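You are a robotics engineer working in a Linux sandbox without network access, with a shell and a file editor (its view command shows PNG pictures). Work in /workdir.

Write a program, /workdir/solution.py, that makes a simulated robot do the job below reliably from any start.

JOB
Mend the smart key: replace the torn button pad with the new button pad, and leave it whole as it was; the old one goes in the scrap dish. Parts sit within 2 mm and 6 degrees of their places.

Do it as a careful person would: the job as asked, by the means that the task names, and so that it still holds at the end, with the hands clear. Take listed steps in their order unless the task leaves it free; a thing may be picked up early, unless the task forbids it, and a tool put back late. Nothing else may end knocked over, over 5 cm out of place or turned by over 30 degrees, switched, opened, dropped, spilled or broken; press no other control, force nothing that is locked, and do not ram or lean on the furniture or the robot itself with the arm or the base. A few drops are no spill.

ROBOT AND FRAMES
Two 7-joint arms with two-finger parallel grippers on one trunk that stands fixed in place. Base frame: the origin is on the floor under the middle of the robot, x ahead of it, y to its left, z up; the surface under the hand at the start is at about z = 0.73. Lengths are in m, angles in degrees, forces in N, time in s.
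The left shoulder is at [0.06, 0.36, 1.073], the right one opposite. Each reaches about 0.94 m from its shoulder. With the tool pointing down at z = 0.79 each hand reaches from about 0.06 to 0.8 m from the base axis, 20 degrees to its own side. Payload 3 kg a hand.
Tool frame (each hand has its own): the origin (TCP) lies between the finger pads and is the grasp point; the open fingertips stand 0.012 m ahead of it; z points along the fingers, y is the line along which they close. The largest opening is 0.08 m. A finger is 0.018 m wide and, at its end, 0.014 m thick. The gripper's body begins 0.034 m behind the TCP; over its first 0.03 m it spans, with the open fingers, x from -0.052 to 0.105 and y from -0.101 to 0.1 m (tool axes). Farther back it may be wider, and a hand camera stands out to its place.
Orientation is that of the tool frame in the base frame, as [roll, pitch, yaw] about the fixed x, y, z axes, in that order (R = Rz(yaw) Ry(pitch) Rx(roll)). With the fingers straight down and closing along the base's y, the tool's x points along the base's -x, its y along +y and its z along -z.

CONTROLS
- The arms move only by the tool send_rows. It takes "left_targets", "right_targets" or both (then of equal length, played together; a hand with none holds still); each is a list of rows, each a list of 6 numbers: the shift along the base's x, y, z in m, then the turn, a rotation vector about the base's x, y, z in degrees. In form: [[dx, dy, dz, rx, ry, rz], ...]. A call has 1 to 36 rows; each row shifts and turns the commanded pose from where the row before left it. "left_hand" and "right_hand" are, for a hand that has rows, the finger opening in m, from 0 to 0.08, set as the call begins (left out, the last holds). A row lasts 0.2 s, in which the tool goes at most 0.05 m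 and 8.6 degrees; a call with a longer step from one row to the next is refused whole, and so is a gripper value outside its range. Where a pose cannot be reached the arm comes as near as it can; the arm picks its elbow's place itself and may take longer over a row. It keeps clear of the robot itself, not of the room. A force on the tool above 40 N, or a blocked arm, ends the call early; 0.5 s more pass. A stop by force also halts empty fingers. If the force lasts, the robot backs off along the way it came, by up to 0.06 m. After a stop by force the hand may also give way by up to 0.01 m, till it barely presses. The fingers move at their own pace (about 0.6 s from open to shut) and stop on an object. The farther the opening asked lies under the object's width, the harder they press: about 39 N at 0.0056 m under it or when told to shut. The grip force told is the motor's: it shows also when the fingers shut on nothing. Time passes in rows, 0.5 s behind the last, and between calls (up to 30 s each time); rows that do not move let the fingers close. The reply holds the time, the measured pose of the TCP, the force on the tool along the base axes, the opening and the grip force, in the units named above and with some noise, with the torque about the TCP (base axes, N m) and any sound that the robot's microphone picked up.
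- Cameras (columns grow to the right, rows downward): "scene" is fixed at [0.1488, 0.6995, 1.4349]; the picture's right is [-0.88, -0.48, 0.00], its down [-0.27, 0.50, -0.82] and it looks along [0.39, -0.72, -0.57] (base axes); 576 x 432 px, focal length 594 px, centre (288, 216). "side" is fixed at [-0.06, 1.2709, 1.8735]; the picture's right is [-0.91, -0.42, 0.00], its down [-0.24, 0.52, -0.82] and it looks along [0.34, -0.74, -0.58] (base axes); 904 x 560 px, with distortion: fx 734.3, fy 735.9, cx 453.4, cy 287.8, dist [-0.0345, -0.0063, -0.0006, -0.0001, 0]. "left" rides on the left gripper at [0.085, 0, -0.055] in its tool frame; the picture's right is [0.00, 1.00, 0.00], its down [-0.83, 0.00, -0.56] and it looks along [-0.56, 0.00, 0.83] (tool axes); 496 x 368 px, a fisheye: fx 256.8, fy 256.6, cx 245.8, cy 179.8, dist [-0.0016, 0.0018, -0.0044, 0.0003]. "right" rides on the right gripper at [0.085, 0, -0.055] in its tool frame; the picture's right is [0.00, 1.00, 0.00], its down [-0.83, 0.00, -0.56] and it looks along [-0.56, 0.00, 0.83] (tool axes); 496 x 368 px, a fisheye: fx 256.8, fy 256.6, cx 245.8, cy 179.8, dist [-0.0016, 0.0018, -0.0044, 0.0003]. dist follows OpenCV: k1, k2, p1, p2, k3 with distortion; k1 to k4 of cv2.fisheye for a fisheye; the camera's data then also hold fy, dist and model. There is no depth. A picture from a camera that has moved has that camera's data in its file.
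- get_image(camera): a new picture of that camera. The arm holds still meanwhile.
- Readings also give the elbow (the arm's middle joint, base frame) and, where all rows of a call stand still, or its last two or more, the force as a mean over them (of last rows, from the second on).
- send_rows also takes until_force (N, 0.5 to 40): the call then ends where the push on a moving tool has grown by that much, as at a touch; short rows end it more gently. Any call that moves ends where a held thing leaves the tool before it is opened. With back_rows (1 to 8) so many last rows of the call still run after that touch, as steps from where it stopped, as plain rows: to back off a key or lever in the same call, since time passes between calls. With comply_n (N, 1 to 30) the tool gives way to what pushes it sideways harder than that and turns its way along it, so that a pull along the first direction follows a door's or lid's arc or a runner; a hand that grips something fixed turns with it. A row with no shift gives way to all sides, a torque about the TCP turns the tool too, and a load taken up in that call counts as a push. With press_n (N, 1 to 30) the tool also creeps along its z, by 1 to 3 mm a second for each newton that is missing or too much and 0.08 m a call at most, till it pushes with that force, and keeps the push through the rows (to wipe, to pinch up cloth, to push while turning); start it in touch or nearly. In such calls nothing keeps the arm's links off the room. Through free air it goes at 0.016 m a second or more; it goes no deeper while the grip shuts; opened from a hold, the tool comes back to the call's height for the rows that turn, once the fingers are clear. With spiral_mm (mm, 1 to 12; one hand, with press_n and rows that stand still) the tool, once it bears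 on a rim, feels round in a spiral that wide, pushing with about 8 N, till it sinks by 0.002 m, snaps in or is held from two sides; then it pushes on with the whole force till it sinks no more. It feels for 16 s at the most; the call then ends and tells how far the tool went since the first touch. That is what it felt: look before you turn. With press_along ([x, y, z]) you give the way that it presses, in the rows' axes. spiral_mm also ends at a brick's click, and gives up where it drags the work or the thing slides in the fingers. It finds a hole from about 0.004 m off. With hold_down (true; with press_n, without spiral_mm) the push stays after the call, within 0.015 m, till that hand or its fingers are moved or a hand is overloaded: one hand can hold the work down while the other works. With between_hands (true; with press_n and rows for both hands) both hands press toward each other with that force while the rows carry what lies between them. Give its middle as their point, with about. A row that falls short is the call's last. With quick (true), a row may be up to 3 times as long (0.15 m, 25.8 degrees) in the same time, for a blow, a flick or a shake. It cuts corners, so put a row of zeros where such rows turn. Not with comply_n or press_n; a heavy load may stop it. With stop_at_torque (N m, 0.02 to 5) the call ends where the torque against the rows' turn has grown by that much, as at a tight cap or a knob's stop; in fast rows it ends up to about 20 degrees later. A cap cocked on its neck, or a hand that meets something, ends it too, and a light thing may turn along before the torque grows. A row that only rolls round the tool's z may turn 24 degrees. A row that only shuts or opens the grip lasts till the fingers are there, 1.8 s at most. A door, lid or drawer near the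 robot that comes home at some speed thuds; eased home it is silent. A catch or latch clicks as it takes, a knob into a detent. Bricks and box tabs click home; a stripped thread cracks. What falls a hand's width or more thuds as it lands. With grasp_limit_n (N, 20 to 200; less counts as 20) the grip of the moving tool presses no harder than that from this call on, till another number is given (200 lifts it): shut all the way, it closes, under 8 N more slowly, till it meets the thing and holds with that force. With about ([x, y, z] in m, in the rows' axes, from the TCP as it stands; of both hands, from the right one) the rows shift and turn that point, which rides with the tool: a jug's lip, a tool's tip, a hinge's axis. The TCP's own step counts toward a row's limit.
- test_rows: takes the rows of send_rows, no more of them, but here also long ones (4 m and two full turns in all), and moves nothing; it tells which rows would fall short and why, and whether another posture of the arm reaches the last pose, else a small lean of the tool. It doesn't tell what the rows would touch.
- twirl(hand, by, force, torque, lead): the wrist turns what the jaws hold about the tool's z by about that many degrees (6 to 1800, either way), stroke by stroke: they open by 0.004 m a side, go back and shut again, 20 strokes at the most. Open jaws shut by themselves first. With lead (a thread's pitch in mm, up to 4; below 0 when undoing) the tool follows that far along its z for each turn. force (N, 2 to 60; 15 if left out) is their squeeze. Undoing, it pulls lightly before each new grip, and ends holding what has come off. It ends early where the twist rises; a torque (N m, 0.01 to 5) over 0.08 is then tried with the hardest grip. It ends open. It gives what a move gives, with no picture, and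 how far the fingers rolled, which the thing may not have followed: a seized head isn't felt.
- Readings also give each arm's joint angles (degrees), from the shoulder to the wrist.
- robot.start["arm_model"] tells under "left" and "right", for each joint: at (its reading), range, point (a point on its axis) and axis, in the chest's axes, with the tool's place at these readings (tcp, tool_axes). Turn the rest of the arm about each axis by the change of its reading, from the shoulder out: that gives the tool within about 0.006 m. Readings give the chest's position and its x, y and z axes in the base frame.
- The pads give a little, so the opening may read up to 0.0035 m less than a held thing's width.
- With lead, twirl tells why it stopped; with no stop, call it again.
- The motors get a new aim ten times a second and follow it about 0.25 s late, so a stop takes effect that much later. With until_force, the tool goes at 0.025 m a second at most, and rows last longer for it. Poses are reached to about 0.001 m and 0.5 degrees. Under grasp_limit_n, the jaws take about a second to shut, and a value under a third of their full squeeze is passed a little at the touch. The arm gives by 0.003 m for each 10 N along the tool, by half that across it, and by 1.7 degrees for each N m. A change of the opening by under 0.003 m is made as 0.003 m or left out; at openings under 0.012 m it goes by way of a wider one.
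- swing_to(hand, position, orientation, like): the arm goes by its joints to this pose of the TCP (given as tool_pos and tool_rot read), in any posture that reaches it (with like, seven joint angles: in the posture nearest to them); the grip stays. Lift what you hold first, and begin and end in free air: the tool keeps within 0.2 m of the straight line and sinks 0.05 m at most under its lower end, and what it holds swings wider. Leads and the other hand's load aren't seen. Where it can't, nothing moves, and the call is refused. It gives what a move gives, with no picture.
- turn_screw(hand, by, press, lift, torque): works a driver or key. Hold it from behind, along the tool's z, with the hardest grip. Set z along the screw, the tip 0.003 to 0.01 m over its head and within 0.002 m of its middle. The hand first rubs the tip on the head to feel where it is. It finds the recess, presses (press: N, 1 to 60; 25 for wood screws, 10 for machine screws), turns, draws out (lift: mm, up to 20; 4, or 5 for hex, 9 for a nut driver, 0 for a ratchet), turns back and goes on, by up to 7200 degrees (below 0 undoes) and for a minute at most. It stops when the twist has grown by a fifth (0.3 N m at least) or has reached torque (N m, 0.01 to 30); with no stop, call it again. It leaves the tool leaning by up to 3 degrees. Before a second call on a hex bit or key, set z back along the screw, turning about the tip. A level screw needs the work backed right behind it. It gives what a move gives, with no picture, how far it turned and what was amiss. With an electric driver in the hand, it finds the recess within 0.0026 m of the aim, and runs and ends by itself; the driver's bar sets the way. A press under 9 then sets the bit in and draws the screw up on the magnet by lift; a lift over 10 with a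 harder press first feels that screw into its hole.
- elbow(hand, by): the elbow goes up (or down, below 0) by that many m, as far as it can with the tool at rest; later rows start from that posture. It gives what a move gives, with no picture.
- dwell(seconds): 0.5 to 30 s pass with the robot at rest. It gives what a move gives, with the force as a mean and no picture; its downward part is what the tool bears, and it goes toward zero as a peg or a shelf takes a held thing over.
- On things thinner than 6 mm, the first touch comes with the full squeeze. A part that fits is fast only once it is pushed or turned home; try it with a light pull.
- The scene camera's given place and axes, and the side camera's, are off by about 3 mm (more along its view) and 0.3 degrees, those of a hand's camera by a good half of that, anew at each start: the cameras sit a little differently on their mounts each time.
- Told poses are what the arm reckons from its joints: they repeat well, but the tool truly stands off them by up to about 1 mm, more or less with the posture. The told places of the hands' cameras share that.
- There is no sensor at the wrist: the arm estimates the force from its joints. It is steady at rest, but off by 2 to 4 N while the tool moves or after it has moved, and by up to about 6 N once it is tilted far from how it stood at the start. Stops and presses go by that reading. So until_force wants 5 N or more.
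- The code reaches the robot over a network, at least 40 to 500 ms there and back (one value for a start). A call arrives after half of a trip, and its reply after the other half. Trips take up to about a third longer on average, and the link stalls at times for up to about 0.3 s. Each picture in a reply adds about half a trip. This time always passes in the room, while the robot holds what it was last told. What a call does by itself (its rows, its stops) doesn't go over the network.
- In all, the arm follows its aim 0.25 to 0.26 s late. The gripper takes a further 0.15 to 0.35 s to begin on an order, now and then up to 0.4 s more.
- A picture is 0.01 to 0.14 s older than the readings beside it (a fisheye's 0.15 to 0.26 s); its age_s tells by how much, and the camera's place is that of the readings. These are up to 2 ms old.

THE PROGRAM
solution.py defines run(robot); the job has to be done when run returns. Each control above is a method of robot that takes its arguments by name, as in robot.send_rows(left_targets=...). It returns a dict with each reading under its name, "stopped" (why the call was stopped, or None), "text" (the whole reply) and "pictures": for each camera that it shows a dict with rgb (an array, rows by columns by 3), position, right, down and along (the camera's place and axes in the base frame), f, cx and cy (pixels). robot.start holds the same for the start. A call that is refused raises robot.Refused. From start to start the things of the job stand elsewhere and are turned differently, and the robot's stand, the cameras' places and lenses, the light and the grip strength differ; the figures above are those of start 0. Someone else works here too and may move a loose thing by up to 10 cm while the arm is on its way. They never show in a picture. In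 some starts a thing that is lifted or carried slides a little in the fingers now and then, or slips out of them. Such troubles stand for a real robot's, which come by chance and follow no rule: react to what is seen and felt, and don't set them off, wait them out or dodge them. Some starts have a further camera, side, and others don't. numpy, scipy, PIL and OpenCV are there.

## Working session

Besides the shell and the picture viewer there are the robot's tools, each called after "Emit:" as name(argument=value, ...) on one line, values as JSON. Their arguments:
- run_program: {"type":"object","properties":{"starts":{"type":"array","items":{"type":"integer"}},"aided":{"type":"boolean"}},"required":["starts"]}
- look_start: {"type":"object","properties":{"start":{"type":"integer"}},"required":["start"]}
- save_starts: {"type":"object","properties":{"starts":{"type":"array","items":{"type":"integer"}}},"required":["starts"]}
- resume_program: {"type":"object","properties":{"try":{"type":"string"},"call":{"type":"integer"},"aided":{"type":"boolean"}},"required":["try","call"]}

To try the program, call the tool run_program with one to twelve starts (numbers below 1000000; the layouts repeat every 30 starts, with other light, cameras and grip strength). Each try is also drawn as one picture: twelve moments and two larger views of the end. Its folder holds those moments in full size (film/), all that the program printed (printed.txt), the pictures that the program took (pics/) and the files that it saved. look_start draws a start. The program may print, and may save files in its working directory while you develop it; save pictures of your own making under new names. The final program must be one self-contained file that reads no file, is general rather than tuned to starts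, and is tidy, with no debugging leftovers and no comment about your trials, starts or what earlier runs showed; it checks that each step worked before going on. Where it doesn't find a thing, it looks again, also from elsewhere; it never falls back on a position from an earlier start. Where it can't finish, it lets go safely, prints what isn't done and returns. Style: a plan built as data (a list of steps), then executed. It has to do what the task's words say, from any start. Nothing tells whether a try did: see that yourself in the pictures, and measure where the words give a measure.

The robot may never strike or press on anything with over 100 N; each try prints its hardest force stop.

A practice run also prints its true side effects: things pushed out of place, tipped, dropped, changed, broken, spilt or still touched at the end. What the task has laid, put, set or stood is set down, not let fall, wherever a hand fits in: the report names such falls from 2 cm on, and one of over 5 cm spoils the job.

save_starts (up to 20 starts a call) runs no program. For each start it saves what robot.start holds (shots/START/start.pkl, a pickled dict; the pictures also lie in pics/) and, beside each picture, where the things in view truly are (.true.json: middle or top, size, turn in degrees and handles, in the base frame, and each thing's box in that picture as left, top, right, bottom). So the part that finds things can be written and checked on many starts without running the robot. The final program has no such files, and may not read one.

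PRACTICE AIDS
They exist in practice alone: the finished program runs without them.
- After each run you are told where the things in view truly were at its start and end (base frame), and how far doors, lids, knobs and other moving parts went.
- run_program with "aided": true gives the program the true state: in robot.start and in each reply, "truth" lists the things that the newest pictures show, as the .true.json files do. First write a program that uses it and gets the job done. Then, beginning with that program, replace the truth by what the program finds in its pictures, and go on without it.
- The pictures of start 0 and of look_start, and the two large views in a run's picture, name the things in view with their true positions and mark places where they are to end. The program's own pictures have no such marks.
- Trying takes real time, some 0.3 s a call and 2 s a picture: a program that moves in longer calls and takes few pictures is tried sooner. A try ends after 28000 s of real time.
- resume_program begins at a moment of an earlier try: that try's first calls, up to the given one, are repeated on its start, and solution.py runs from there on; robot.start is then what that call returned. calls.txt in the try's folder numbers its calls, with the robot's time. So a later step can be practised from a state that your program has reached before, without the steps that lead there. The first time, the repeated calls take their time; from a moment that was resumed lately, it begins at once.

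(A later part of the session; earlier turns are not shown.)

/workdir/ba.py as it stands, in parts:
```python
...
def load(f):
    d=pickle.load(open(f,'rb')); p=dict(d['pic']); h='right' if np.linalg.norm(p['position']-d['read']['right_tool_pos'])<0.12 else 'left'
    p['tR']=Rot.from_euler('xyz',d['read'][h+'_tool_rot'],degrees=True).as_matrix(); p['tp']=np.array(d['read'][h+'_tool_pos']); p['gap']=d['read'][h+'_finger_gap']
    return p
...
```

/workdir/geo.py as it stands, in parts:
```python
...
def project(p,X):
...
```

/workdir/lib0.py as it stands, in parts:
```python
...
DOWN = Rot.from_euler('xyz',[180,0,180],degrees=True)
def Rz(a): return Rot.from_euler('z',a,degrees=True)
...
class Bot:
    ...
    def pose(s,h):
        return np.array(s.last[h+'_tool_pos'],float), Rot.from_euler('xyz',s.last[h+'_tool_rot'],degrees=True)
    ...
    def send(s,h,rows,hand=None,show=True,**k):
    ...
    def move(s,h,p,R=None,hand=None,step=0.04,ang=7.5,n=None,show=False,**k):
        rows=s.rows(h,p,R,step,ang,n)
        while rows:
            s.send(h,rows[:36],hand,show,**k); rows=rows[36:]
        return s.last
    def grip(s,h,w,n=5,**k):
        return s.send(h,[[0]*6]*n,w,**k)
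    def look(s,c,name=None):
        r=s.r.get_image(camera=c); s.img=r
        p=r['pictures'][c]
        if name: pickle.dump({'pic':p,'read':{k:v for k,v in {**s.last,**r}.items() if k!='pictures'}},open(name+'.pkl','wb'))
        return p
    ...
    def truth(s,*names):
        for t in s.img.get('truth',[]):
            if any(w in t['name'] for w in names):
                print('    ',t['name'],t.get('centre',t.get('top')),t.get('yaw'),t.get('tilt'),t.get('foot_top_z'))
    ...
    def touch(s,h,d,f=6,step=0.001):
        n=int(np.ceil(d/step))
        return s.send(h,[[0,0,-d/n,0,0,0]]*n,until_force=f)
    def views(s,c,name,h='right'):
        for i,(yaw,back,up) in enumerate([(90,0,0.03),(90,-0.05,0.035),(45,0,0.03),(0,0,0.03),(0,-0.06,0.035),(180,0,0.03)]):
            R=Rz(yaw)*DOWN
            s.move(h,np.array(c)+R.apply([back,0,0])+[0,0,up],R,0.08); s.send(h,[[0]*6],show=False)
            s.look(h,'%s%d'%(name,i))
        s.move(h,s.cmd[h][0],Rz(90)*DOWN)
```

View /workdir/v/a.png

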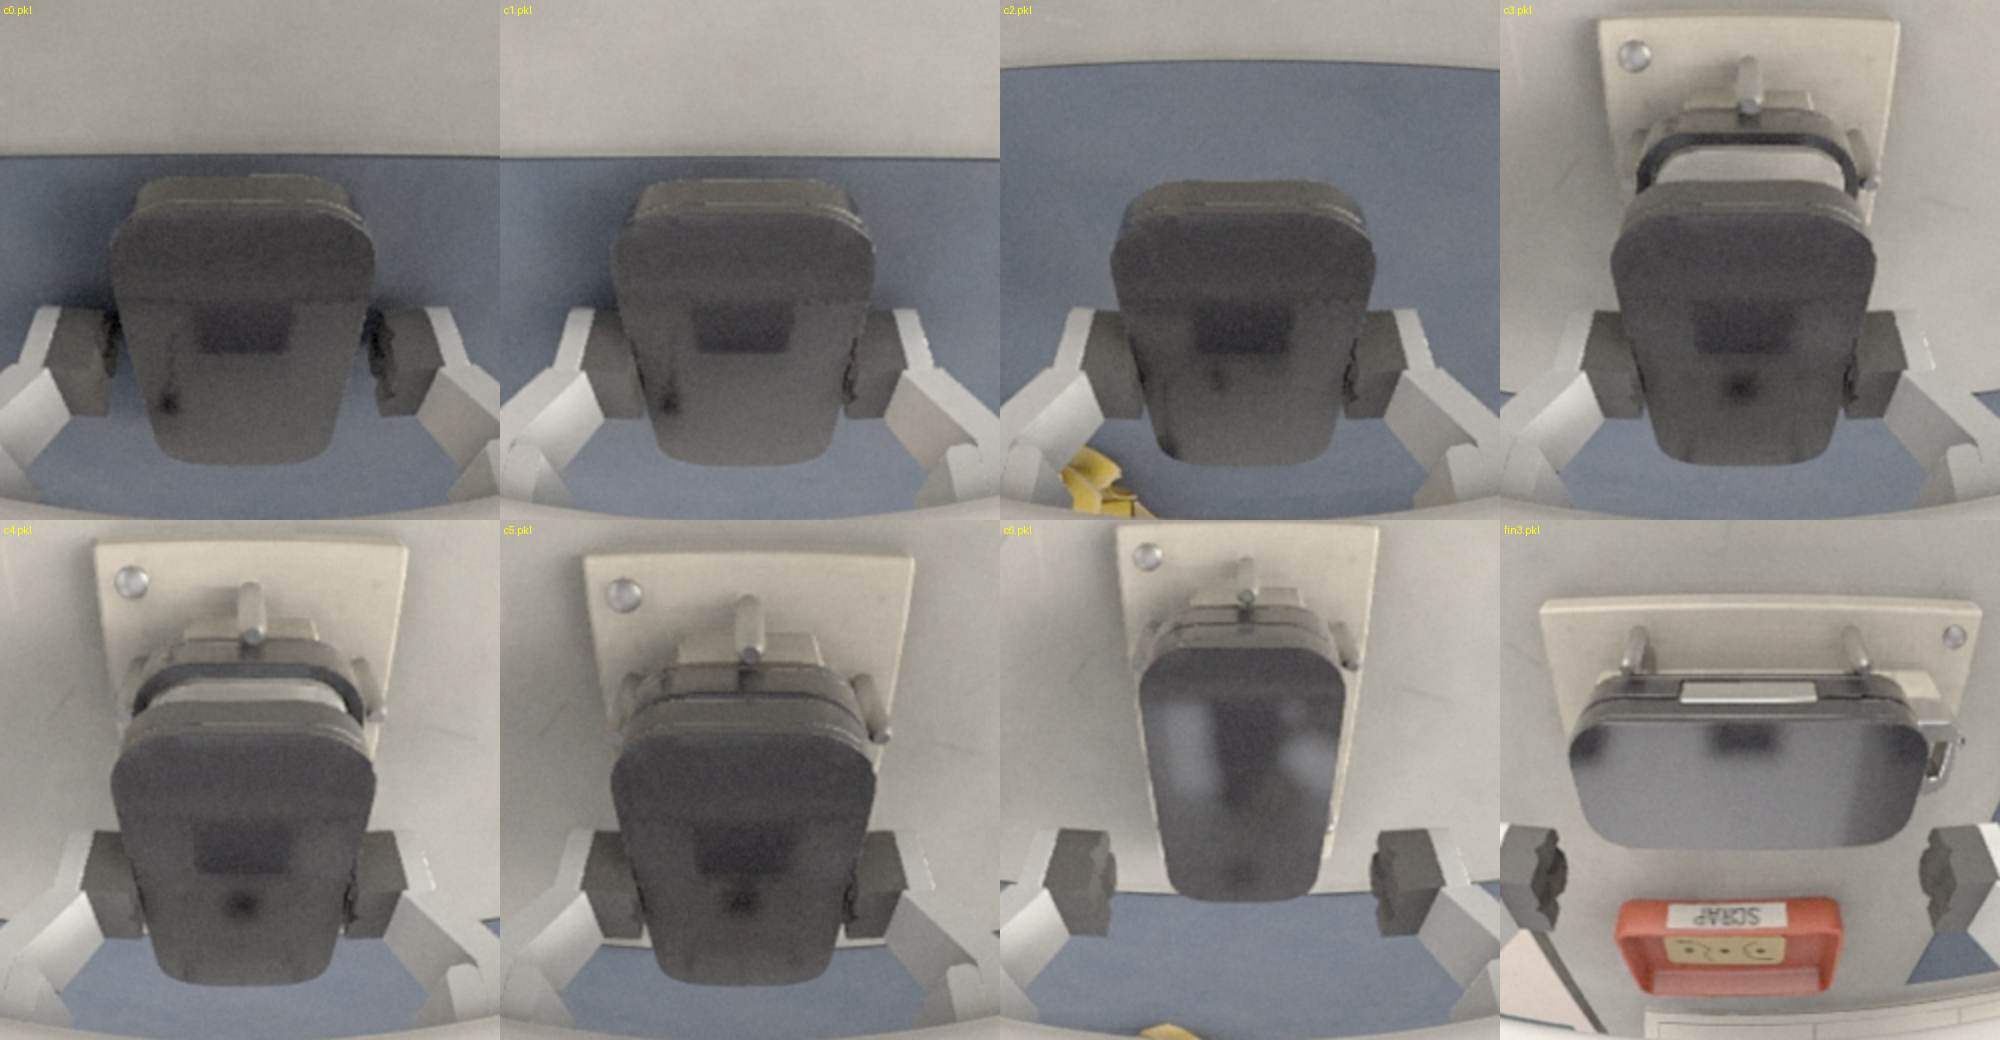

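```bash
cd /workdir; cat > main.py <<'E'
def run(robot):
    b=Bot(robot); h='right'
    ST=('board','carrier','cell','shell','cover')
    Z=[[0]*6]
    K=np.array([0.4662,-0.0098,0]); R=Rz(90)*DOWN
    for i in range(14):
        L=b.send(h,[[0,0,-0.001,0,0,0]]+Z*2)
        if L['right_ft_force'][2]>30 or L['stopped']: break
    b.look(h,'c5'); b.truth(*ST)
    b.move(h,b.pose(h)[0],n=5); b.send(h,Z*2)
    b.send(h,[[0,0,0.001,0,0,0]]*4+Z*2); b.look(h,'c6'); b.truth(*ST)
    b.touch(h,0.008); b.look(h,'c7'); b.truth(*ST)
    b.grip(h,0.056); b.move(h,K+[0,0,0.80],R); b.send(h,Z); b.look(h,'c8'); b.truth(*ST)
    b.views(K+[0,0,0.771],'fin')
E
cat lib0.py main.py > solution.py
```

```text
(no output)
```

Emit:
resume_program(try="013_start0", call=254, aided=true)

```text
start 0: the program ran to its end; ended at 368 s after 41 calls; force stops 0; side effects: none; picture: runs/014_start0/film.png
truly, at the start (base frame, m): new button pad middle [0.331, -0.014, 0.747], turned -62.0 degrees; smart key cover middle [0.465, -0.01, 0.763], turned -90.0 degrees; scrap top [0.607, -0.016, 0.734], turned -87.0 degrees; smart key leaflet middle [0.806, 0.136, 0.863], turned -91.0 degrees; smart key shell middle [0.465, -0.003, 0.757], turned -90.0 degrees; polishing cloth middle [0.507, 0.353, 0.755], its own corners [[0.464, 0.328, 0.748], [0.518, 0.255, 0.733], [0.56, 0.352, 0.733], [0.444, 0.466, 0.733]], 22% lying open; scrap dish middle [0.607, -0.016, 0.74], turned -87.0 degrees; open plastic bag middle [0.8, -0.195, 0.789]; pad rest middle [0.331, -0.014, 0.738], turned -62.0 degrees; small plastic bag middle [0.808, -0.302, 0.744]
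truly, at the end (base frame, m): cell carrier middle [0.466, -0.009, 0.763], turned -90.0 degrees; large coin cell middle [0.466, -0.023, 0.765], turned -90.0 degrees; smart key cover middle [0.466, -0.009, 0.763], turned -90.0 degrees; torn button pad middle [0.604, -0.019, 0.737], turned -90.0 degrees; scrap top [0.606, -0.016, 0.734], turned -87.0 degrees; smart key shell middle [0.466, -0.003, 0.757], turned -90.0 degrees; pad rest middle [0.331, -0.013, 0.738], turned -62.0 degrees; scrap dish middle [0.606, -0.016, 0.74], turned -87.0 degrees; polishing cloth middle [0.507, 0.353, 0.755], its own corners [[0.464, 0.328, 0.748], [0.518, 0.255, 0.733], [0.56, 0.352, 0.733], [0.444, 0.466, 0.733]], 22% lying open; smart key leaflet middle [0.806, 0.136, 0.863], turned -91.0 degrees; care kit case middle [0.45, 0.645, 0.744], turned -90.0 degrees; open plastic bag middle [0.8, -0.195, 0.789]
 r [0.4662, -0.0089, 0.7715] [0.0, -0.1, 0.1] F [-3.1, -1.0, 8.0] g 0.0415 38.6  
t323 r [0.4659, -0.0094, 0.7703] [-0.1, -0.0, 0.0] F [-3.4, -2.9, 9.8] g 0.0415 38.6  snap
t324 r [0.4659, -0.0094, 0.7703] [-0.1, -0.0, 0.0] F [-3.0, -2.3, 11.6] g 0.0415 38.9  
t325 r [0.4659, -0.0094, 0.7703] [-0.1, -0.1, 0.0] F [-3.6, -2.9, 14.2] g 0.0415 38.9  
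t327 r [0.4659, -0.0094, 0.7703] [-0.1, -0.1, 0.0] F [-4.3, -3.8, 16.5] g 0.0415 39.3  
t328 r [0.4659, -0.0094, 0.7703] [-0.1, -0.1, 0.0] F [-5.1, -4.3, 18.7] g 0.0415 39.6  
t329 r [0.4659, -0.0094, 0.7703] [0.0, -0.1, 0.0] F [-5.5, -5.1, 21.3] g 0.0415 39.0  
t330 r [0.4659, -0.0094, 0.7703] [0.0, -0.1, 0.0] F [-6.1, -5.7, 23.7] g 0.0415 39.4  
t332 r [0.466, -0.0094, 0.7703] [0.0, -0.1, 0.0] F [-7.3, -6.5, 26.1] g 0.0415 39.4  
t333 r [0.466, -0.0094, 0.7703] [0.0, -0.1, 0.0] F [-8.0, -7.0, 28.4] g 0.0415 39.0  
t334 r [0.466, -0.0094, 0.7703] [-0.0, -0.1, -0.1] F [-8.6, -7.9, 30.8] g 0.0415 38.9  
     cell carrier [0.466, -0.009, 0.763] -90.0 0 [0.76, 0.765]
     large coin cell [0.466, -0.023, 0.765] -90.0 0 [0.763, 0.768]
     smart key cover [0.466, -0.009, 0.763] -90.0 0 [0.755, 0.771]
     smart key shell [0.466, -0.003, 0.757] -90.0 0 [0.752, 0.762]
t337 r [0.466, -0.0094, 0.7703] [0.0, -0.0, 0.0] F [-2.8, 0.1, 8.9] g 0.0415 39.1  
t339 r [0.4661, -0.0096, 0.7713] [-0.1, 0.1, -0.0] F [-1.5, -0.5, -0.1] g 0.0415 38.8  
     cell carrier [0.466, -0.009, 0.764] -90.0 0 [0.761, 0.766]
     large coin cell [0.466, -0.023, 0.766] -90.0 0 [0.763, 0.769]
     smart key cover [0.466, -0.009, 0.764] -90.0 0 [0.756, 0.772]
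     smart key shell [0.466, -0.003, 0.758] -90.0 0 [0.753, 0.763]
t341 r [0.466, -0.0095, 0.7703] [-0.1, -0.0, 0.0] F [0.3, -0.2, 1.8] g 0.0415 39.4 stopped in row 5 (right hand): the force on the tool changed 
     cell carrier [0.466, -0.009, 0.763] -90.0 0 [0.76, 0.765]
     large coin cell [0.466, -0.023, 0.765] -90.0 0 [0.763, 0.768]
     smart key cover [0.466, -0.009, 0.763] -90.0 0 [0.755, 0.771]
     smart key shell [0.466, -0.003, 0.757] -90.0 0 [0.752, 0.762]
t344 r [0.466, -0.0095, 0.7702] [-0.1, -0.0, 0.0] F [0.9, -0.1, 1.8] g 0.0564 0.1  
t345 r [0.4661, -0.0103, 0.8] [-0.1, -0.0, 0.0] F [-0.2, -0.7, 0.6] g 0.0564 0.0  
     cell carrier [0.466, -0.009, 0.763] -90.0 0 [0.76, 0.765]
     large coin cell [0.466, -0.023, 0.765] -90.0 0 [0.763, 0.768]
     smart key cover [0.466, -0.009, 0.763] -90.0 0 [0.755, 0.771]
     smart key shell [0.466, -0.003, 0.757] -90.0 0 [0.752, 0.762]
```

```bash
cd /workdir; cat runs/014_start0/printed.txt | cut -c1-170 | head -30
```

```text
t322 r [0.4662, -0.0089, 0.7715] [0.0, -0.1, 0.1] F [-3.1, -1.0, 8.0] g 0.0415 38.6  
t323 r [0.4659, -0.0094, 0.7703] [-0.1, -0.0, 0.0] F [-3.4, -2.9, 9.8] g 0.0415 38.6  snap
t324 r [0.4659, -0.0094, 0.7703] [-0.1, -0.0, 0.0] F [-3.0, -2.3, 11.6] g 0.0415 38.9  
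t325 r [0.4659, -0.0094, 0.7703] [-0.1, -0.1, 0.0] F [-3.6, -2.9, 14.2] g 0.0415 38.9  
t327 r [0.4659, -0.0094, 0.7703] [-0.1, -0.1, 0.0] F [-4.3, -3.8, 16.5] g 0.0415 39.3  
t328 r [0.4659, -0.0094, 0.7703] [-0.1, -0.1, 0.0] F [-5.1, -4.3, 18.7] g 0.0415 39.6  
t329 r [0.4659, -0.0094, 0.7703] [0.0, -0.1, 0.0] F [-5.5, -5.1, 21.3] g 0.0415 39.0  
t330 r [0.4659, -0.0094, 0.7703] [0.0, -0.1, 0.0] F [-6.1, -5.7, 23.7] g 0.0415 39.4  
t332 r [0.466, -0.0094, 0.7703] [0.0, -0.1, 0.0] F [-7.3, -6.5, 26.1] g 0.0415 39.4  
t333 r [0.466, -0.0094, 0.7703] [0.0, -0.1, 0.0] F [-8.0, -7.0, 28.4] g 0.0415 39.0  
t334 r [0.466, -0.0094, 0.7703] [-0.0, -0.1, -0.1] F [-8.6, -7.9, 30.8] g 0.0415 38.9  
     cell carrier [0.466, -0.009, 0.763] -90.0 0 [0.76, 0.765]
     large coin cell [0.466, -0.023, 0.765] -90.0 0 [0.763, 0.768]
     smart key cover [0.466, -0.009, 0.763] -90.0 0 [0.755, 0.771]
     smart key shell [0.466, -0.003, 0.757] -90.0 0 [0.752, 0.762]
t337 r [0.466, -0.0094, 0.7703] [0.0, -0.0, 0.0] F [-2.8, 0.1, 8.9] g 0.0415 39.1  
t339 r [0.4661, -0.0096, 0.7713] [-0.1, 0.1, -0.0] F [-1.5, -0.5, -0.1] g 0.0415 38.8  
     cell carrier [0.466, -0.009, 0.764] -90.0 0 [0.761, 0.766]
     large coin cell [0.466, -0.023, 0.766] -90.0 0 [0.763, 0.769]
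     smart key cover [0.466, -0.009, 0.764] -90.0 0 [0.756, 0.772]
     smart key shell [0.466, -0.003, 0.758] -90.0 0 [0.753, 0.763]
t341 r [0.466, -0.0095, 0.7703] [-0.1, -0.0, 0.0] F [0.3, -0.2, 1.8] g 0.0415 39.4 stopped in row 5 (right hand): the force on the tool changed 
     cell carrier [0.466, -0.009, 0.763] -90.0 0 [0.76, 0.765]
     large coin cell [0.466, -0.023, 0.765] -90.0 0 [0.763, 0.768]
     smart key cover [0.466, -0.009, 0.763] -90.0 0 [0.755, 0.771]
     smart key shell [0.466, -0.003, 0.757] -90.0 0 [0.752, 0.762]
t344 r [0.466, -0.0095, 0.7702] [-0.1, -0.0, 0.0] F [0.9, -0.1, 1.8] g 0.0564 0.1  
t345 r [0.4661, -0.0103, 0.8] [-0.1, -0.0, 0.0] F [-0.2, -0.7, 0.6] g 0.0564 0.0  
     cell carrier [0.466, -0.009, 0.763] -90.0 0 [0.76, 0.765]
     large coin cell [0.466, -0.023, 0.765] -90.0 0 [0.763, 0.768]
```

```bash
cd /workdir; cut -c1-150 runs/010_start0/printed.txt | head -70; ls shots/3 shots/3/pics; python3 - <<'E'
import json,glob,numpy as np
for s in range(30):
    T={}
    for f in glob.glob(f'shots/{s}/pics/*.true.json'):
        d=json.load(open(f))
        for t in (d if isinstance(d,list) else d.get('things',d)):
            T[t['name']]=t
    K=np.array(T['smart key cover']['centre'])
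    o=lambda n:(np.round((np.array(T[n]['centre'])-K)[:2]*1000).astype(int).tolist(),T[n].get('yaw')) if n in T else None
    print(s,K[:2],'pad',o('new button pad'),'dish',o('scrap dish'),'leaf',o('smart key leaflet'))
print(T['smart key leaflet'])
E
```

```text
big        t 3.0 [-0.4  0.1 -0.7] [-0.2 -0.   0.2] [-2.8, -0.9, 1.4]
zero       t 3.9 [-0.5 -0.1 -0.6] [-0.1 -0.   0. ] [-2.7, -0.8, 1.7]
zero       t 5.2 [-0.4 -0.1 -0.6] [-0.1 -0.   0. ] [-2.7, -0.8, 1.5]
25mm       t 6.1 [-0.9  0.2  0. ] [ 0. -0.  0.] [-0.6, 0.0, 0.8]
zero       t 7.0 [-0.8 -0.3 -0.1] [-0.1 -0.   0. ] [-0.3, -0.3, 0.7]
10mm/5     t 8.6 [-1.  -0.2 -0.3] [-0.1 -0.   0. ] [-0.5, -0.9, 0.1]
zero       t 9.5 [-1.  -0.2 -0.1] [-0.1 -0.   0. ] [-0.4, -1.0, 0.0]
.5x        t 10.5 [-0.7 -0.3 -0.2] [-0.1 -0.   0. ] [-0.3, -1.1, -0.1]
.5y        t 11.4 [-0.8 -0.5  0. ] [-0.1 -0.   0. ] [0.0, -1.8, 0.4]
.2x        t 12.3 [-1.  -0.5  0. ] [-0.1 -0.   0. ] [0.0, -1.7, 0.3]
.3deg      t 13.2 [-1.  -0.5  0. ] [-0.1 -0.  -0.3] [0.0, -1.4, 0.3]
10mm/10    t 15.9 [-0.9  0.   0. ] [-0.1 -0.   0.2] [0.3, -1.8, 1.3]
10mm/uf    t 18.5 [-1.1 -0.2 -0.2] [ 0.  -0.   0.2] [-0.4, -0.2, 0.5]
3mm        t 19.4 [-1.2 -0.6 -0.1] [-0.1 -0.   0.2] [-0.8, -1.0, -0.7]
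2mm        t 20.3 [-1.1 -0.5 -0.3] [-0.1 -0.   0.2] [-0.4, -1.3, -1.3]
1mm        t 21.2 [-1.  -0.3 -0.3] [-0.1 -0.   0.2] [-0.3, -1.2, -1.0]
big        t 22.3 [-0.8 -1.1 -0.3] [-0.1  0.1 -0. ] [-0.8, -1.1, 0.2]
zero       t 23.2 [-0.9 -1.  -0.3] [-0.1 -0.   0. ] [-1.0, -1.2, 0.4]
zero       t 24.4 [-0.9 -1.  -0.4] [-0.1 -0.   0. ] [-0.7, -1.3, 0.1]
25mm       t 25.5 [-0.6 -0.5 -0.8] [-0.1 -0.   0. ] [-0.5, -1.3, 0.9]
zero       t 26.4 [-0.6 -0.6 -0.8] [-0.1 -0.   0. ] [-0.5, -1.1, 1.1]
10mm/5     t 28.0 [-0.5 -0.7  0. ] [-0.1 -0.   0. ] [-1.5, -1.0, 0.8]
zero       t 28.9 [-0.6 -0.7  0.1] [-0.1 -0.   0. ] [-1.4, -1.2, 0.7]
.5x        t 29.8 [ 0.1 -0.2 -0.2] [-0.1 -0.   0. ] [-1.1, -1.2, 0.1]
.5y        t 30.7 [-0.1 -0.8 -0.4] [-0.1 -0.   0. ] [-1.3, -1.1, 0.0]
.2x        t 31.6 [-0.3 -0.8 -0.3] [-0.1 -0.   0. ] [-1.1, -1.1, 0.0]
.3deg      t 32.4 [-0.3 -0.7 -0.3] [-0.1 -0.  -0.3] [-1.1, -1.3, 0.1]
10mm/10    t 35.1 [-0.5 -0.3 -0.3] [-0.1 -0.  -0.3] [0.7, -0.2, 0.4]
10mm/uf    t 37.8 [-0.4  0.  -0.3] [-0.1 -0.  -0.3] [1.3, -2.6, 1.7]
3mm        t 38.7 [-0.4  0.  -0.2] [-0.1 -0.  -0.3] [1.4, -1.6, 0.5]
2mm        t 39.6 [-0.2 -0.2 -0.5] [-0.1 -0.  -0.3] [0.2, -1.3, 0.1]
1mm        t 40.5 [-0.2 -0.2 -0.4] [-0.1 -0.  -0.3] [0.2, -0.8, -0.1]
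big        t 41.5 [-0.2 -0.6  0.1] [-0.1  0.1  0.1] [0.1, -0.5, -0.6]
zero       t 42.4 [-0.2 -0.5 -0.2] [-0.1 -0.   0. ] [0.0, -0.4, 0.3]
zero       t 43.7 [-0.2 -0.5 -0.3] [-0.1 -0.   0. ] [-0.3, -0.4, 0.3]
25mm       t 44.6 [-0.  -0.2  0.1] [-0.1 -0.1  0. ] [0.1, -1.5, 0.2]
zero       t 45.5 [-0.2 -0.4 -0.2] [-0.1 -0.   0. ] [0.4, -1.6, 0.0]
10mm/5     t 47.1 [-0.3 -0.3 -0.9] [-0.1 -0.   0. ] [0.9, -1.2, 1.3]
zero       t 48.0 [-0.2 -0.4 -0.6] [-0.1 -0.   0. ] [0.9, -1.2, 1.3]
.5x        t 48.9 [-0.7 -0.4 -0.7] [-0.1 -0.   0. ] [0.9, -1.1, 1.2]
.5y        t 49.8 [-0.7 -0.9 -0.7] [-0.1 -0.   0. ] [0.7, -1.3, 1.1]
.2x        t 50.7 [-1.  -0.9 -0.7] [-0.1 -0.   0. ] [0.9, -1.2, 1.2]
.3deg      t 51.5 [-1.  -0.9 -0.7] [-0.1 -0.  -0.3] [0.9, -1.1, 1.2]
10mm/10    t 54.2 [-0.3 -0.3 -0.5] [-0.1 -0.  -0.3] [0.2, 0.0, 1.2]
10mm/uf    t 56.9 [-0.1 -0.4 -0.1] [-0.1 -0.  -0.3] [1.2, 0.3, 1.7]
3mm        t 57.8 [-0.2 -0.2 -0.7] [-0.1 -0.  -0.3] [1.1, -0.2, 0.6]
2mm        t 58.7 [-0.4 -0.4 -0.8] [-0.1 -0.  -0.3] [0.9, -1.3, -0.9]
1mm        t 59.6 [-0.2 -0.4 -0.5] [-0.1 -0.  -0.3] [0.5, -1.1, -0.7]
shots/3:
pics
start.pkl

shots/3/pics:
000_left.json
000_left.png
000_left.true.json
000_right.json
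000_right.png
000_right.true.json
000_scene.json
000_scene.png
000_scene.true.json
000_side.json
000_side.png
000_side.true.json
0 [ 0.465 -0.01 ] pad ([-134, -4], -62.0) dish ([142, -6], -87.0) leaf ([341, 146], -91.0)
1 [ 0.465 -0.01 ] pad ([-85, 16], -115.0) dish ([87, -23], -82.0) leaf ([328, 118], -90.0)
2 [ 0.615 -0.01 ] pad ([-119, -23], -103.0) dish ([105, -24], -105.0) leaf None
3 [0.465 0.09 ] pad ([-139, -40], -119.0) dish ([127, 36], 142.0) leaf ([340, 189], -91.0)
4 [ 0.465 -0.01 ] pad ([-139, -30], -112.0) dish ([112, -14], 45.0) leaf ([327, 136], -91.0)
5 [0.465 0.04 ] pad ([-63, -37], -86.0) dish ([122, -2], -175.0) leaf ([344, 115], -90.0)
6 [ 0.565 -0.06 ] pad ([-137, 7], -81.0) dish ([95, -9], -118.0) leaf None
7 [0.615 0.04 ] pad ([-99, -27], -80.0) dish ([125, -18], -76.0) leaf None
8 [0.515 0.09 ] pad ([-134, -14], -52.0) dish ([94, 4], -72.0) leaf ([336, 121], -91.0)
9 [ 0.515 -0.11 ] pad ([-119, 19], -107.0) dish ([99, -20], -95.0) leaf ([331, 138], -95.0)
10 [ 0.465 -0.06 ] pad ([-135, -44], -55.0) dish ([89, -25], -81.0) leaf ([339, 120], -88.0)
11 [ 0.565 -0.01 ] pad ([-100, -22], -115.0) dish ([145, 8], -71.0) leaf None
12 [ 0.515 -0.06 ] pad ([-63, 41], -78.0) dish ([127, -7], -62.0) leaf ([340, 136], -91.0)
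13 [ 0.615 -0.06 ] pad ([-75, -36], -54.0) dish ([98, 2], -73.0) leaf ([338, 145], -90.0)
14 [ 0.465 -0.06 ] pad ([-103, -19], -89.0) dish ([110, -26], -87.0) leaf ([343, 130], -92.0)
15 [ 0.565 -0.06 ] pad ([-151, -36], -112.0) dish ([111, -65], 71.0) leaf ([334, 108], -90.0)
16 [0.565 0.04 ] pad ([-112, 26], -110.0) dish ([160, 10], -78.0) leaf ([327, 115], -90.0)
17 [ 0.465 -0.01 ] pad ([-152, 1], -57.0) dish ([135, 27], 144.0) leaf ([338, 107], -89.0)
18 [ 0.565 -0.06 ] pad ([-95, 29], -77.0) dish ([142, -9], -127.0) leaf ([333, 190], -92.0)
19 [ 0.615 -0.01 ] pad ([-112, 21], -102.0) dish ([99, -24], 148.0) leaf None
20 [0.515 0.04 ] pad ([-144, 10], -58.0) dish ([88, 15], -94.0) leaf ([334, 147], -94.0)
21 [ 0.515 -0.01 ] pad ([-113, 46], -88.0) dish ([87, 24], 107.0) leaf ([343, 194], -88.0)
22 [ 0.465 -0.06 ] pad ([-142, -42], -114.0) dish ([132, -21], -109.0) leaf ([328, 137], -90.0)
23 [ 0.515 -0.01 ] pad ([-82, 0], -61.0) dish ([139, 7], -105.0) leaf None
24 [ 0.565 -0.11 ] pad ([-62, -36], -88.0) dish ([95, 0], -115.0) leaf None
25 [0.515 0.04 ] pad ([-95, -51], -87.0) dish ([125, -9], -85.0) leaf ([332, 145], -91.0)
26 [ 0.565 -0.01 ] pad ([-68, 3], -78.0) dish ([87, 9], -71.0) leaf None
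27 [0.465 0.04 ] pad ([-56, -12], -92.0) dish ([119, 17], -148.0) leaf ([332, 175], -90.0)
28 [0.565 0.04 ] pad ([-114, -24], -78.0) dish ([102, -21], -82.0) leaf ([327, 109], -93.0)
29 [0.515 0.04 ] pad ([-159, 17], -83.0) dish ([78, -19], -92.0) leaf ([329, 146], -93.0)
{'name': 'smart key leaflet', 'centre': [0.844, 0.186, 0.863], 'size': [0.42, 0.193, 0.265], 'yaw': -93.0, 'tilt': 0, 'foot_top_z': [0.73, 0.995], 'box': [80, 204, 350, 342]}
```

```bash
cd /workdir; cat > col.py <<'E'
import json,glob,pickle,numpy as np,geo,cv2
def truth(s):
    T={}
    for f in glob.glob(f'shots/{s}/pics/*.true.json'):
        d=json.load(open(f))
        for t in (d if isinstance(d,list) else d.get('things',d)): T[t['name']]=t
    return T
if __name__=='__main__':
  for s in range(30):
    T=truth(s); st=pickle.load(open(f'shots/{s}/start.pkl','rb')); K=np.array(T['smart key cover']['centre'])
    for c in ('right','left'):
        p=st['pictures'][c]; out=[]
        def at(X):
            uv=geo.project(p,np.array(X)); u,v=np.round(uv).astype(int)
            if not(20<u<476 and 5<v<235): return '      -      '
            m=np.median(p['rgb'][v-2:v+3,u-2:u+3].reshape(-1,3),0)+4
            return '%3d %+.2f %+.2f'%(m.mean(),np.log(m[0]/m[1]),np.log(m[2]/m[1]))
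        P=T['new button pad']; a=np.radians(P['yaw'])
        m=np.median(p['rgb'][358:366,200:300].reshape(-1,3),0)+4
        print('%2d'%s,c[0],'pad',at(np.array(P['centre'])+[.0085*np.cos(a),.0085*np.sin(a),.003]),'| dish',at(np.array(T['scrap dish']['centre'])-[0,0,.006]),'| cov',at(K+[0,0,.008]),'| mat',at(K+[0,.16,-.031]),'| bench',at(K+[0,.085,-.033]),'| body %3d %+.2f %+.2f'%(m.mean(),np.log(m[0]/m[1]),np.log(m[2]/m[1])))
E
python3 col.py
```

```text
 0 r pad       -       | dish  86 +0.94 -0.29 | cov  55 +0.02 +0.04 | mat  74 -0.06 +0.09 | bench 122 +0.04 -0.08 | body 168 +0.05 -0.06
 0 l pad       -       | dish 103 +0.93 -0.32 | cov       -       | mat       -       | bench       -       | body 155 +0.01 -0.05
 1 r pad       -       | dish 105 +0.88 -0.21 | cov       -       | mat       -       | bench       -       | body 151 +0.06 -0.06
 1 l pad       -       | dish 104 +0.92 -0.27 | cov  46 +0.02 +0.04 | mat       -       | bench       -       | body 147 +0.02 -0.03
 2 r pad 104 -0.45 +0.48 | dish  87 +0.98 -0.36 | cov  37 +0.05 +0.03 | mat       -       | bench 120 +0.05 -0.07 | body 199 +0.03 -0.04
 2 l pad 119 -0.39 +0.49 | dish 100 +0.98 -0.34 | cov  43 +0.07 +0.00 | mat  87 -0.02 +0.10 | bench 139 +0.06 -0.07 | body 172 +0.06 -0.04
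 3 r pad       -       | dish  98 +0.86 -0.24 | cov       -       | mat  88 -0.08 +0.12 | bench 139 +0.01 -0.07 | body 177 +0.02 -0.03
 3 l pad       -       | dish  93 +0.88 -0.23 | cov  48 +0.02 -0.04 | mat  77 -0.08 +0.10 | bench 126 +0.01 -0.08 | body 166 +0.01 -0.03
 4 r pad       -       | dish  81 +0.99 -0.36 | cov  35 +0.06 +0.00 | mat       -       | bench 106 +0.05 -0.07 | body 164 +0.05 -0.06
 4 l pad       -       | dish  96 +0.94 -0.35 | cov       -       | mat       -       | bench       -       | body 219 +0.00 -0.05
 5 r pad       -       | dish  83 +0.90 -0.36 | cov  40 +0.00 -0.02 | mat  84 -0.11 +0.06 | bench 146 +0.00 -0.11 | body 199 +0.01 -0.08
 5 l pad       -       | dish  87 +0.99 -0.41 | cov       -       | mat       -       | bench       -       | body 180 +0.06 -0.10
 6 r pad 103 -0.42 +0.46 | dish  89 +0.97 -0.34 | cov  40 +0.05 +0.00 | mat  78 -0.05 +0.07 | bench 125 +0.05 -0.11 | body 156 +0.07 -0.07
 6 l pad 122 -0.42 +0.47 | dish  94 +0.94 -0.32 | cov  43 +0.05 -0.02 | mat  87 -0.06 +0.09 | bench 139 +0.03 -0.09 | body 159 +0.04 -0.06
 7 r pad 105 -0.40 +0.40 | dish  84 +1.02 -0.43 | cov  43 +0.09 -0.07 | mat  70 -0.04 +0.01 | bench 116 +0.06 -0.14 | body 128 +0.07 -0.14
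 7 l pad 119 -0.45 +0.43 | dish  96 +0.98 -0.42 | cov  43 +0.04 -0.07 | mat  82 -0.07 +0.02 | bench 134 +0.01 -0.15 | body 140 +0.03 -0.12
 8 r pad 132 -0.49 +0.49 | dish 102 +0.85 -0.26 | cov  55 -0.02 +0.02 | mat  93 -0.13 +0.11 | bench 151 +0.00 -0.04 | body 122 +0.05 -0.08
 8 l pad 123 -0.44 +0.49 | dish  95 +0.93 -0.31 | cov  43 +0.05 +0.02 | mat  84 -0.08 +0.10 | bench 139 +0.02 -0.07 | body 134 +0.01 -0.05
 9 r pad       -       | dish  67 +0.97 -0.38 | cov  36 +0.00 +0.00 | mat  64 -0.12 +0.10 | bench 107 -0.01 -0.08 | body 186 -0.02 -0.05
 9 l pad       -       | dish  75 +1.00 -0.38 | cov  34 +0.06 -0.06 | mat       -       | bench       -       | body 103 +0.05 -0.11
10 r pad       -       | dish 107 +0.89 -0.30 | cov  81 +0.02 -0.01 | mat 101 -0.05 +0.10 | bench 158 +0.04 -0.08 | body 199 +0.07 -0.08
10 l pad       -       | dish  82 +0.96 -0.40 | cov       -       | mat       -       | bench       -       | body 171 +0.08 -0.09
11 r pad 119 -0.43 +0.48 | dish  95 +0.89 -0.32 | cov  60 +0.03 +0.02 | mat  88 -0.06 +0.09 | bench 141 +0.03 -0.07 | body 217 +0.02 -0.04
11 l pad 100 -0.39 +0.48 | dish  88 +0.77 -0.16 | cov  54 +0.05 -0.02 | mat  72 -0.03 +0.11 | bench 114 +0.05 -0.07 | body 151 +0.05 -0.05
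12 r pad 109 -0.42 +0.44 | dish  95 +1.03 -0.42 | cov  37 +0.08 -0.03 | mat  82 -0.01 +0.05 | bench 100 +0.05 -0.10 | body 174 +0.07 -0.08
12 l pad 102 -0.43 +0.46 | dish  91 +1.03 -0.40 | cov  39 +0.10 -0.03 | mat  78 -0.03 +0.06 | bench  98 +0.06 -0.10 | body 143 +0.06 -0.07
13 r pad 106 -0.39 +0.48 | dish  88 +1.00 -0.33 | cov  41 +0.09 -0.05 | mat  77 -0.03 +0.10 | bench 122 +0.06 -0.08 | body 190 +0.05 +0.00
13 l pad 113 -0.32 +0.42 | dish  99 +1.04 -0.38 | cov  47 +0.16 -0.09 | mat  81 +0.05 +0.04 | bench 132 +0.14 -0.13 | body 143 +0.16 -0.16
14 r pad       -       | dish  98 +0.86 -0.22 | cov  81 +0.01 -0.02 | mat       -       | bench 132 +0.03 -0.07 | body 171 +0.07 -0.07
14 l pad       -       | dish 106 +0.96 -0.33 | cov  52 +0.07 -0.04 | mat       -       | bench       -       | body 173 +0.10 -0.09
15 r pad 170 -0.38 +0.44 | dish 151 +0.84 -0.27 | cov  93 +0.05 -0.06 | mat       -       | bench 115 +0.08 -0.12 | body 217 +0.03 -0.07
15 l pad       -       | dish 141 +0.93 -0.29 | cov  70 +0.08 -0.04 | mat 115 -0.01 +0.07 | bench 188 +0.08 -0.12 | body 184 +0.07 -0.06
16 r pad       -       | dish 101 +0.82 -0.26 | cov  82 -0.01 -0.02 | mat       -       | bench 146 +0.01 -0.08 | body 188 +0.02 -0.06
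16 l pad 116 -0.46 +0.51 | dish 105 +0.81 -0.21 | cov  50 -0.02 +0.00 | mat  88 -0.08 +0.12 | bench 140 +0.00 -0.07 | body 196 +0.01 -0.03
17 r pad       -       | dish  91 +0.96 -0.31 | cov  69 +0.00 +0.00 | mat  83 -0.05 +0.09 | bench 137 +0.04 -0.07 | body 180 +0.05 -0.05
17 l pad       -       | dish  97 +0.99 -0.30 | cov       -       | mat       -       | bench       -       | body 146 +0.05 -0.06
18 r pad 127 -0.39 +0.44 | dish 116 +0.93 -0.30 | cov  81 +0.06 -0.05 | mat  94 -0.03 +0.04 | bench 150 +0.06 -0.13 | body 157 +0.10 -0.11
18 l pad 124 -0.43 +0.47 | dish 111 +0.88 -0.27 | cov  50 +0.04 -0.06 | mat  90 -0.07 +0.07 | bench 142 +0.03 -0.10 | body 153 +0.03 -0.06
19 r pad 111 -0.43 +0.47 | dish  89 +0.94 -0.36 | cov  47 +0.04 -0.04 | mat  81 -0.05 +0.07 | bench 133 +0.04 -0.08 | body 196 +0.03 -0.05
19 l pad  99 -0.39 +0.43 | dish  87 +0.87 -0.27 | cov  44 +0.09 -0.10 | mat  74 +0.00 +0.05 | bench 116 +0.07 -0.13 | body 160 +0.07 -0.07
20 r pad       -       | dish 100 +0.93 -0.28 | cov  83 +0.05 -0.01 | mat       -       | bench  79 +0.06 -0.03 | body 139 +0.08 -0.09
20 l pad 135 -0.49 +0.53 | dish 113 +0.83 -0.23 | cov  53 -0.04 +0.06 | mat  97 -0.13 +0.15 | bench 156 -0.04 -0.03 | body 142 -0.03 -0.01
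21 r pad  99 -0.40 +0.40 | dish  70 +1.00 -0.41 | cov  39 +0.10 -0.08 | mat  65 -0.02 +0.03 | bench 113 +0.11 -0.14 | body 235 +0.08 -0.13
21 l pad       -       | dish  72 +1.01 -0.40 | cov  41 +0.07 -0.05 | mat  71 -0.04 +0.05 | bench 123 +0.05 -0.13 | body 201 +0.07 -0.11
22 r pad       -       | dish  67 +1.06 -0.38 | cov  32 -0.03 +0.00 | mat  68 -0.08 +0.11 | bench 109 +0.03 -0.06 | body 169 +0.01 -0.02
22 l pad       -       | dish  53 +1.02 -0.36 | cov  23 +0.04 +0.13 | mat  52 -0.08 +0.15 | bench  87 +0.01 -0.05 | body 127 +0.02 -0.04
23 r pad       -       | dish  96 +0.83 -0.17 | cov  45 +0.00 +0.04 | mat  84 -0.09 +0.15 | bench  99 +0.01 -0.01 | body 123 +0.06 -0.05
23 l pad 121 -0.46 +0.53 | dish 105 +0.82 -0.18 | cov  53 +0.02 +0.06 | mat  90 -0.07 +0.14 | bench 147 +0.01 -0.03 | body 168 +0.01 +0.00
24 r pad  98 -0.37 +0.43 | dish  73 +1.04 -0.40 | cov  36 +0.11 -0.06 | mat  66 +0.00 +0.05 | bench 110 +0.08 -0.13 | body 187 +0.08 -0.09
24 l pad  98 -0.38 +0.44 | dish  77 +1.01 -0.37 | cov  41 +0.09 -0.10 | mat  67 +0.02 +0.06 | bench 113 +0.10 -0.13 | body 150 +0.09 -0.12
25 r pad 161 -0.49 +0.51 | dish 131 +0.84 -0.26 | cov  76 -0.04 +0.00 | mat 114 -0.13 +0.12 | bench 178 -0.03 -0.04 | body 239 -0.04 +0.00
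25 l pad 139 -0.44 +0.50 | dish 115 +0.89 -0.26 | cov  51 +0.02 +0.00 | mat  97 -0.09 +0.10 | bench 152 +0.01 -0.07 | body 177 +0.02 -0.06
26 r pad 103 -0.38 +0.46 | dish  92 +0.95 -0.31 | cov  45 +0.13 -0.05 | mat       -       | bench  98 +0.06 -0.11 | body 189 +0.08 -0.08
26 l pad 120 -0.44 +0.51 | dish  99 +0.89 -0.27 | cov  55 +0.04 -0.02 | mat  87 -0.06 +0.11 | bench 140 +0.03 -0.07 | body 188 +0.03 -0.04
27 r pad 132 -0.40 +0.47 | dish  91 +0.97 -0.34 | cov  43 +0.07 -0.02 | mat  71 -0.04 +0.05 | bench 140 +0.08 -0.10 | body 153 +0.09 -0.09
27 l pad 118 -0.45 +0.47 | dish  83 +0.91 -0.32 | cov  42 +0.07 -0.02 | mat  65 -0.06 +0.07 | bench 137 +0.05 -0.11 | body 175 +0.03 -0.08
28 r pad       -       | dish  95 +0.90 -0.27 | cov  44 +0.04 -0.07 | mat  77 -0.07 +0.08 | bench 104 +0.04 -0.10 | body 112 +0.11 -0.14
28 l pad 134 -0.40 +0.51 | dish 112 +0.94 -0.28 | cov  53 +0.07 +0.00 | mat  93 -0.03 +0.11 | bench 152 +0.05 -0.07 | body 153 +0.05 -0.01
29 r pad       -       | dish 111 +0.88 -0.27 | cov  99 +0.00 -0.04 | mat       -       | bench 146 +0.01 -0.09 | body 191 +0.04 -0.10
29 l pad       -       | dish 108 +0.88 -0.23 | cov  53 +0.02 +0.02 | mat  92 -0.08 +0.10 | bench 145 +0.01 -0.07 | body 215 +0.02 -0.06
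```

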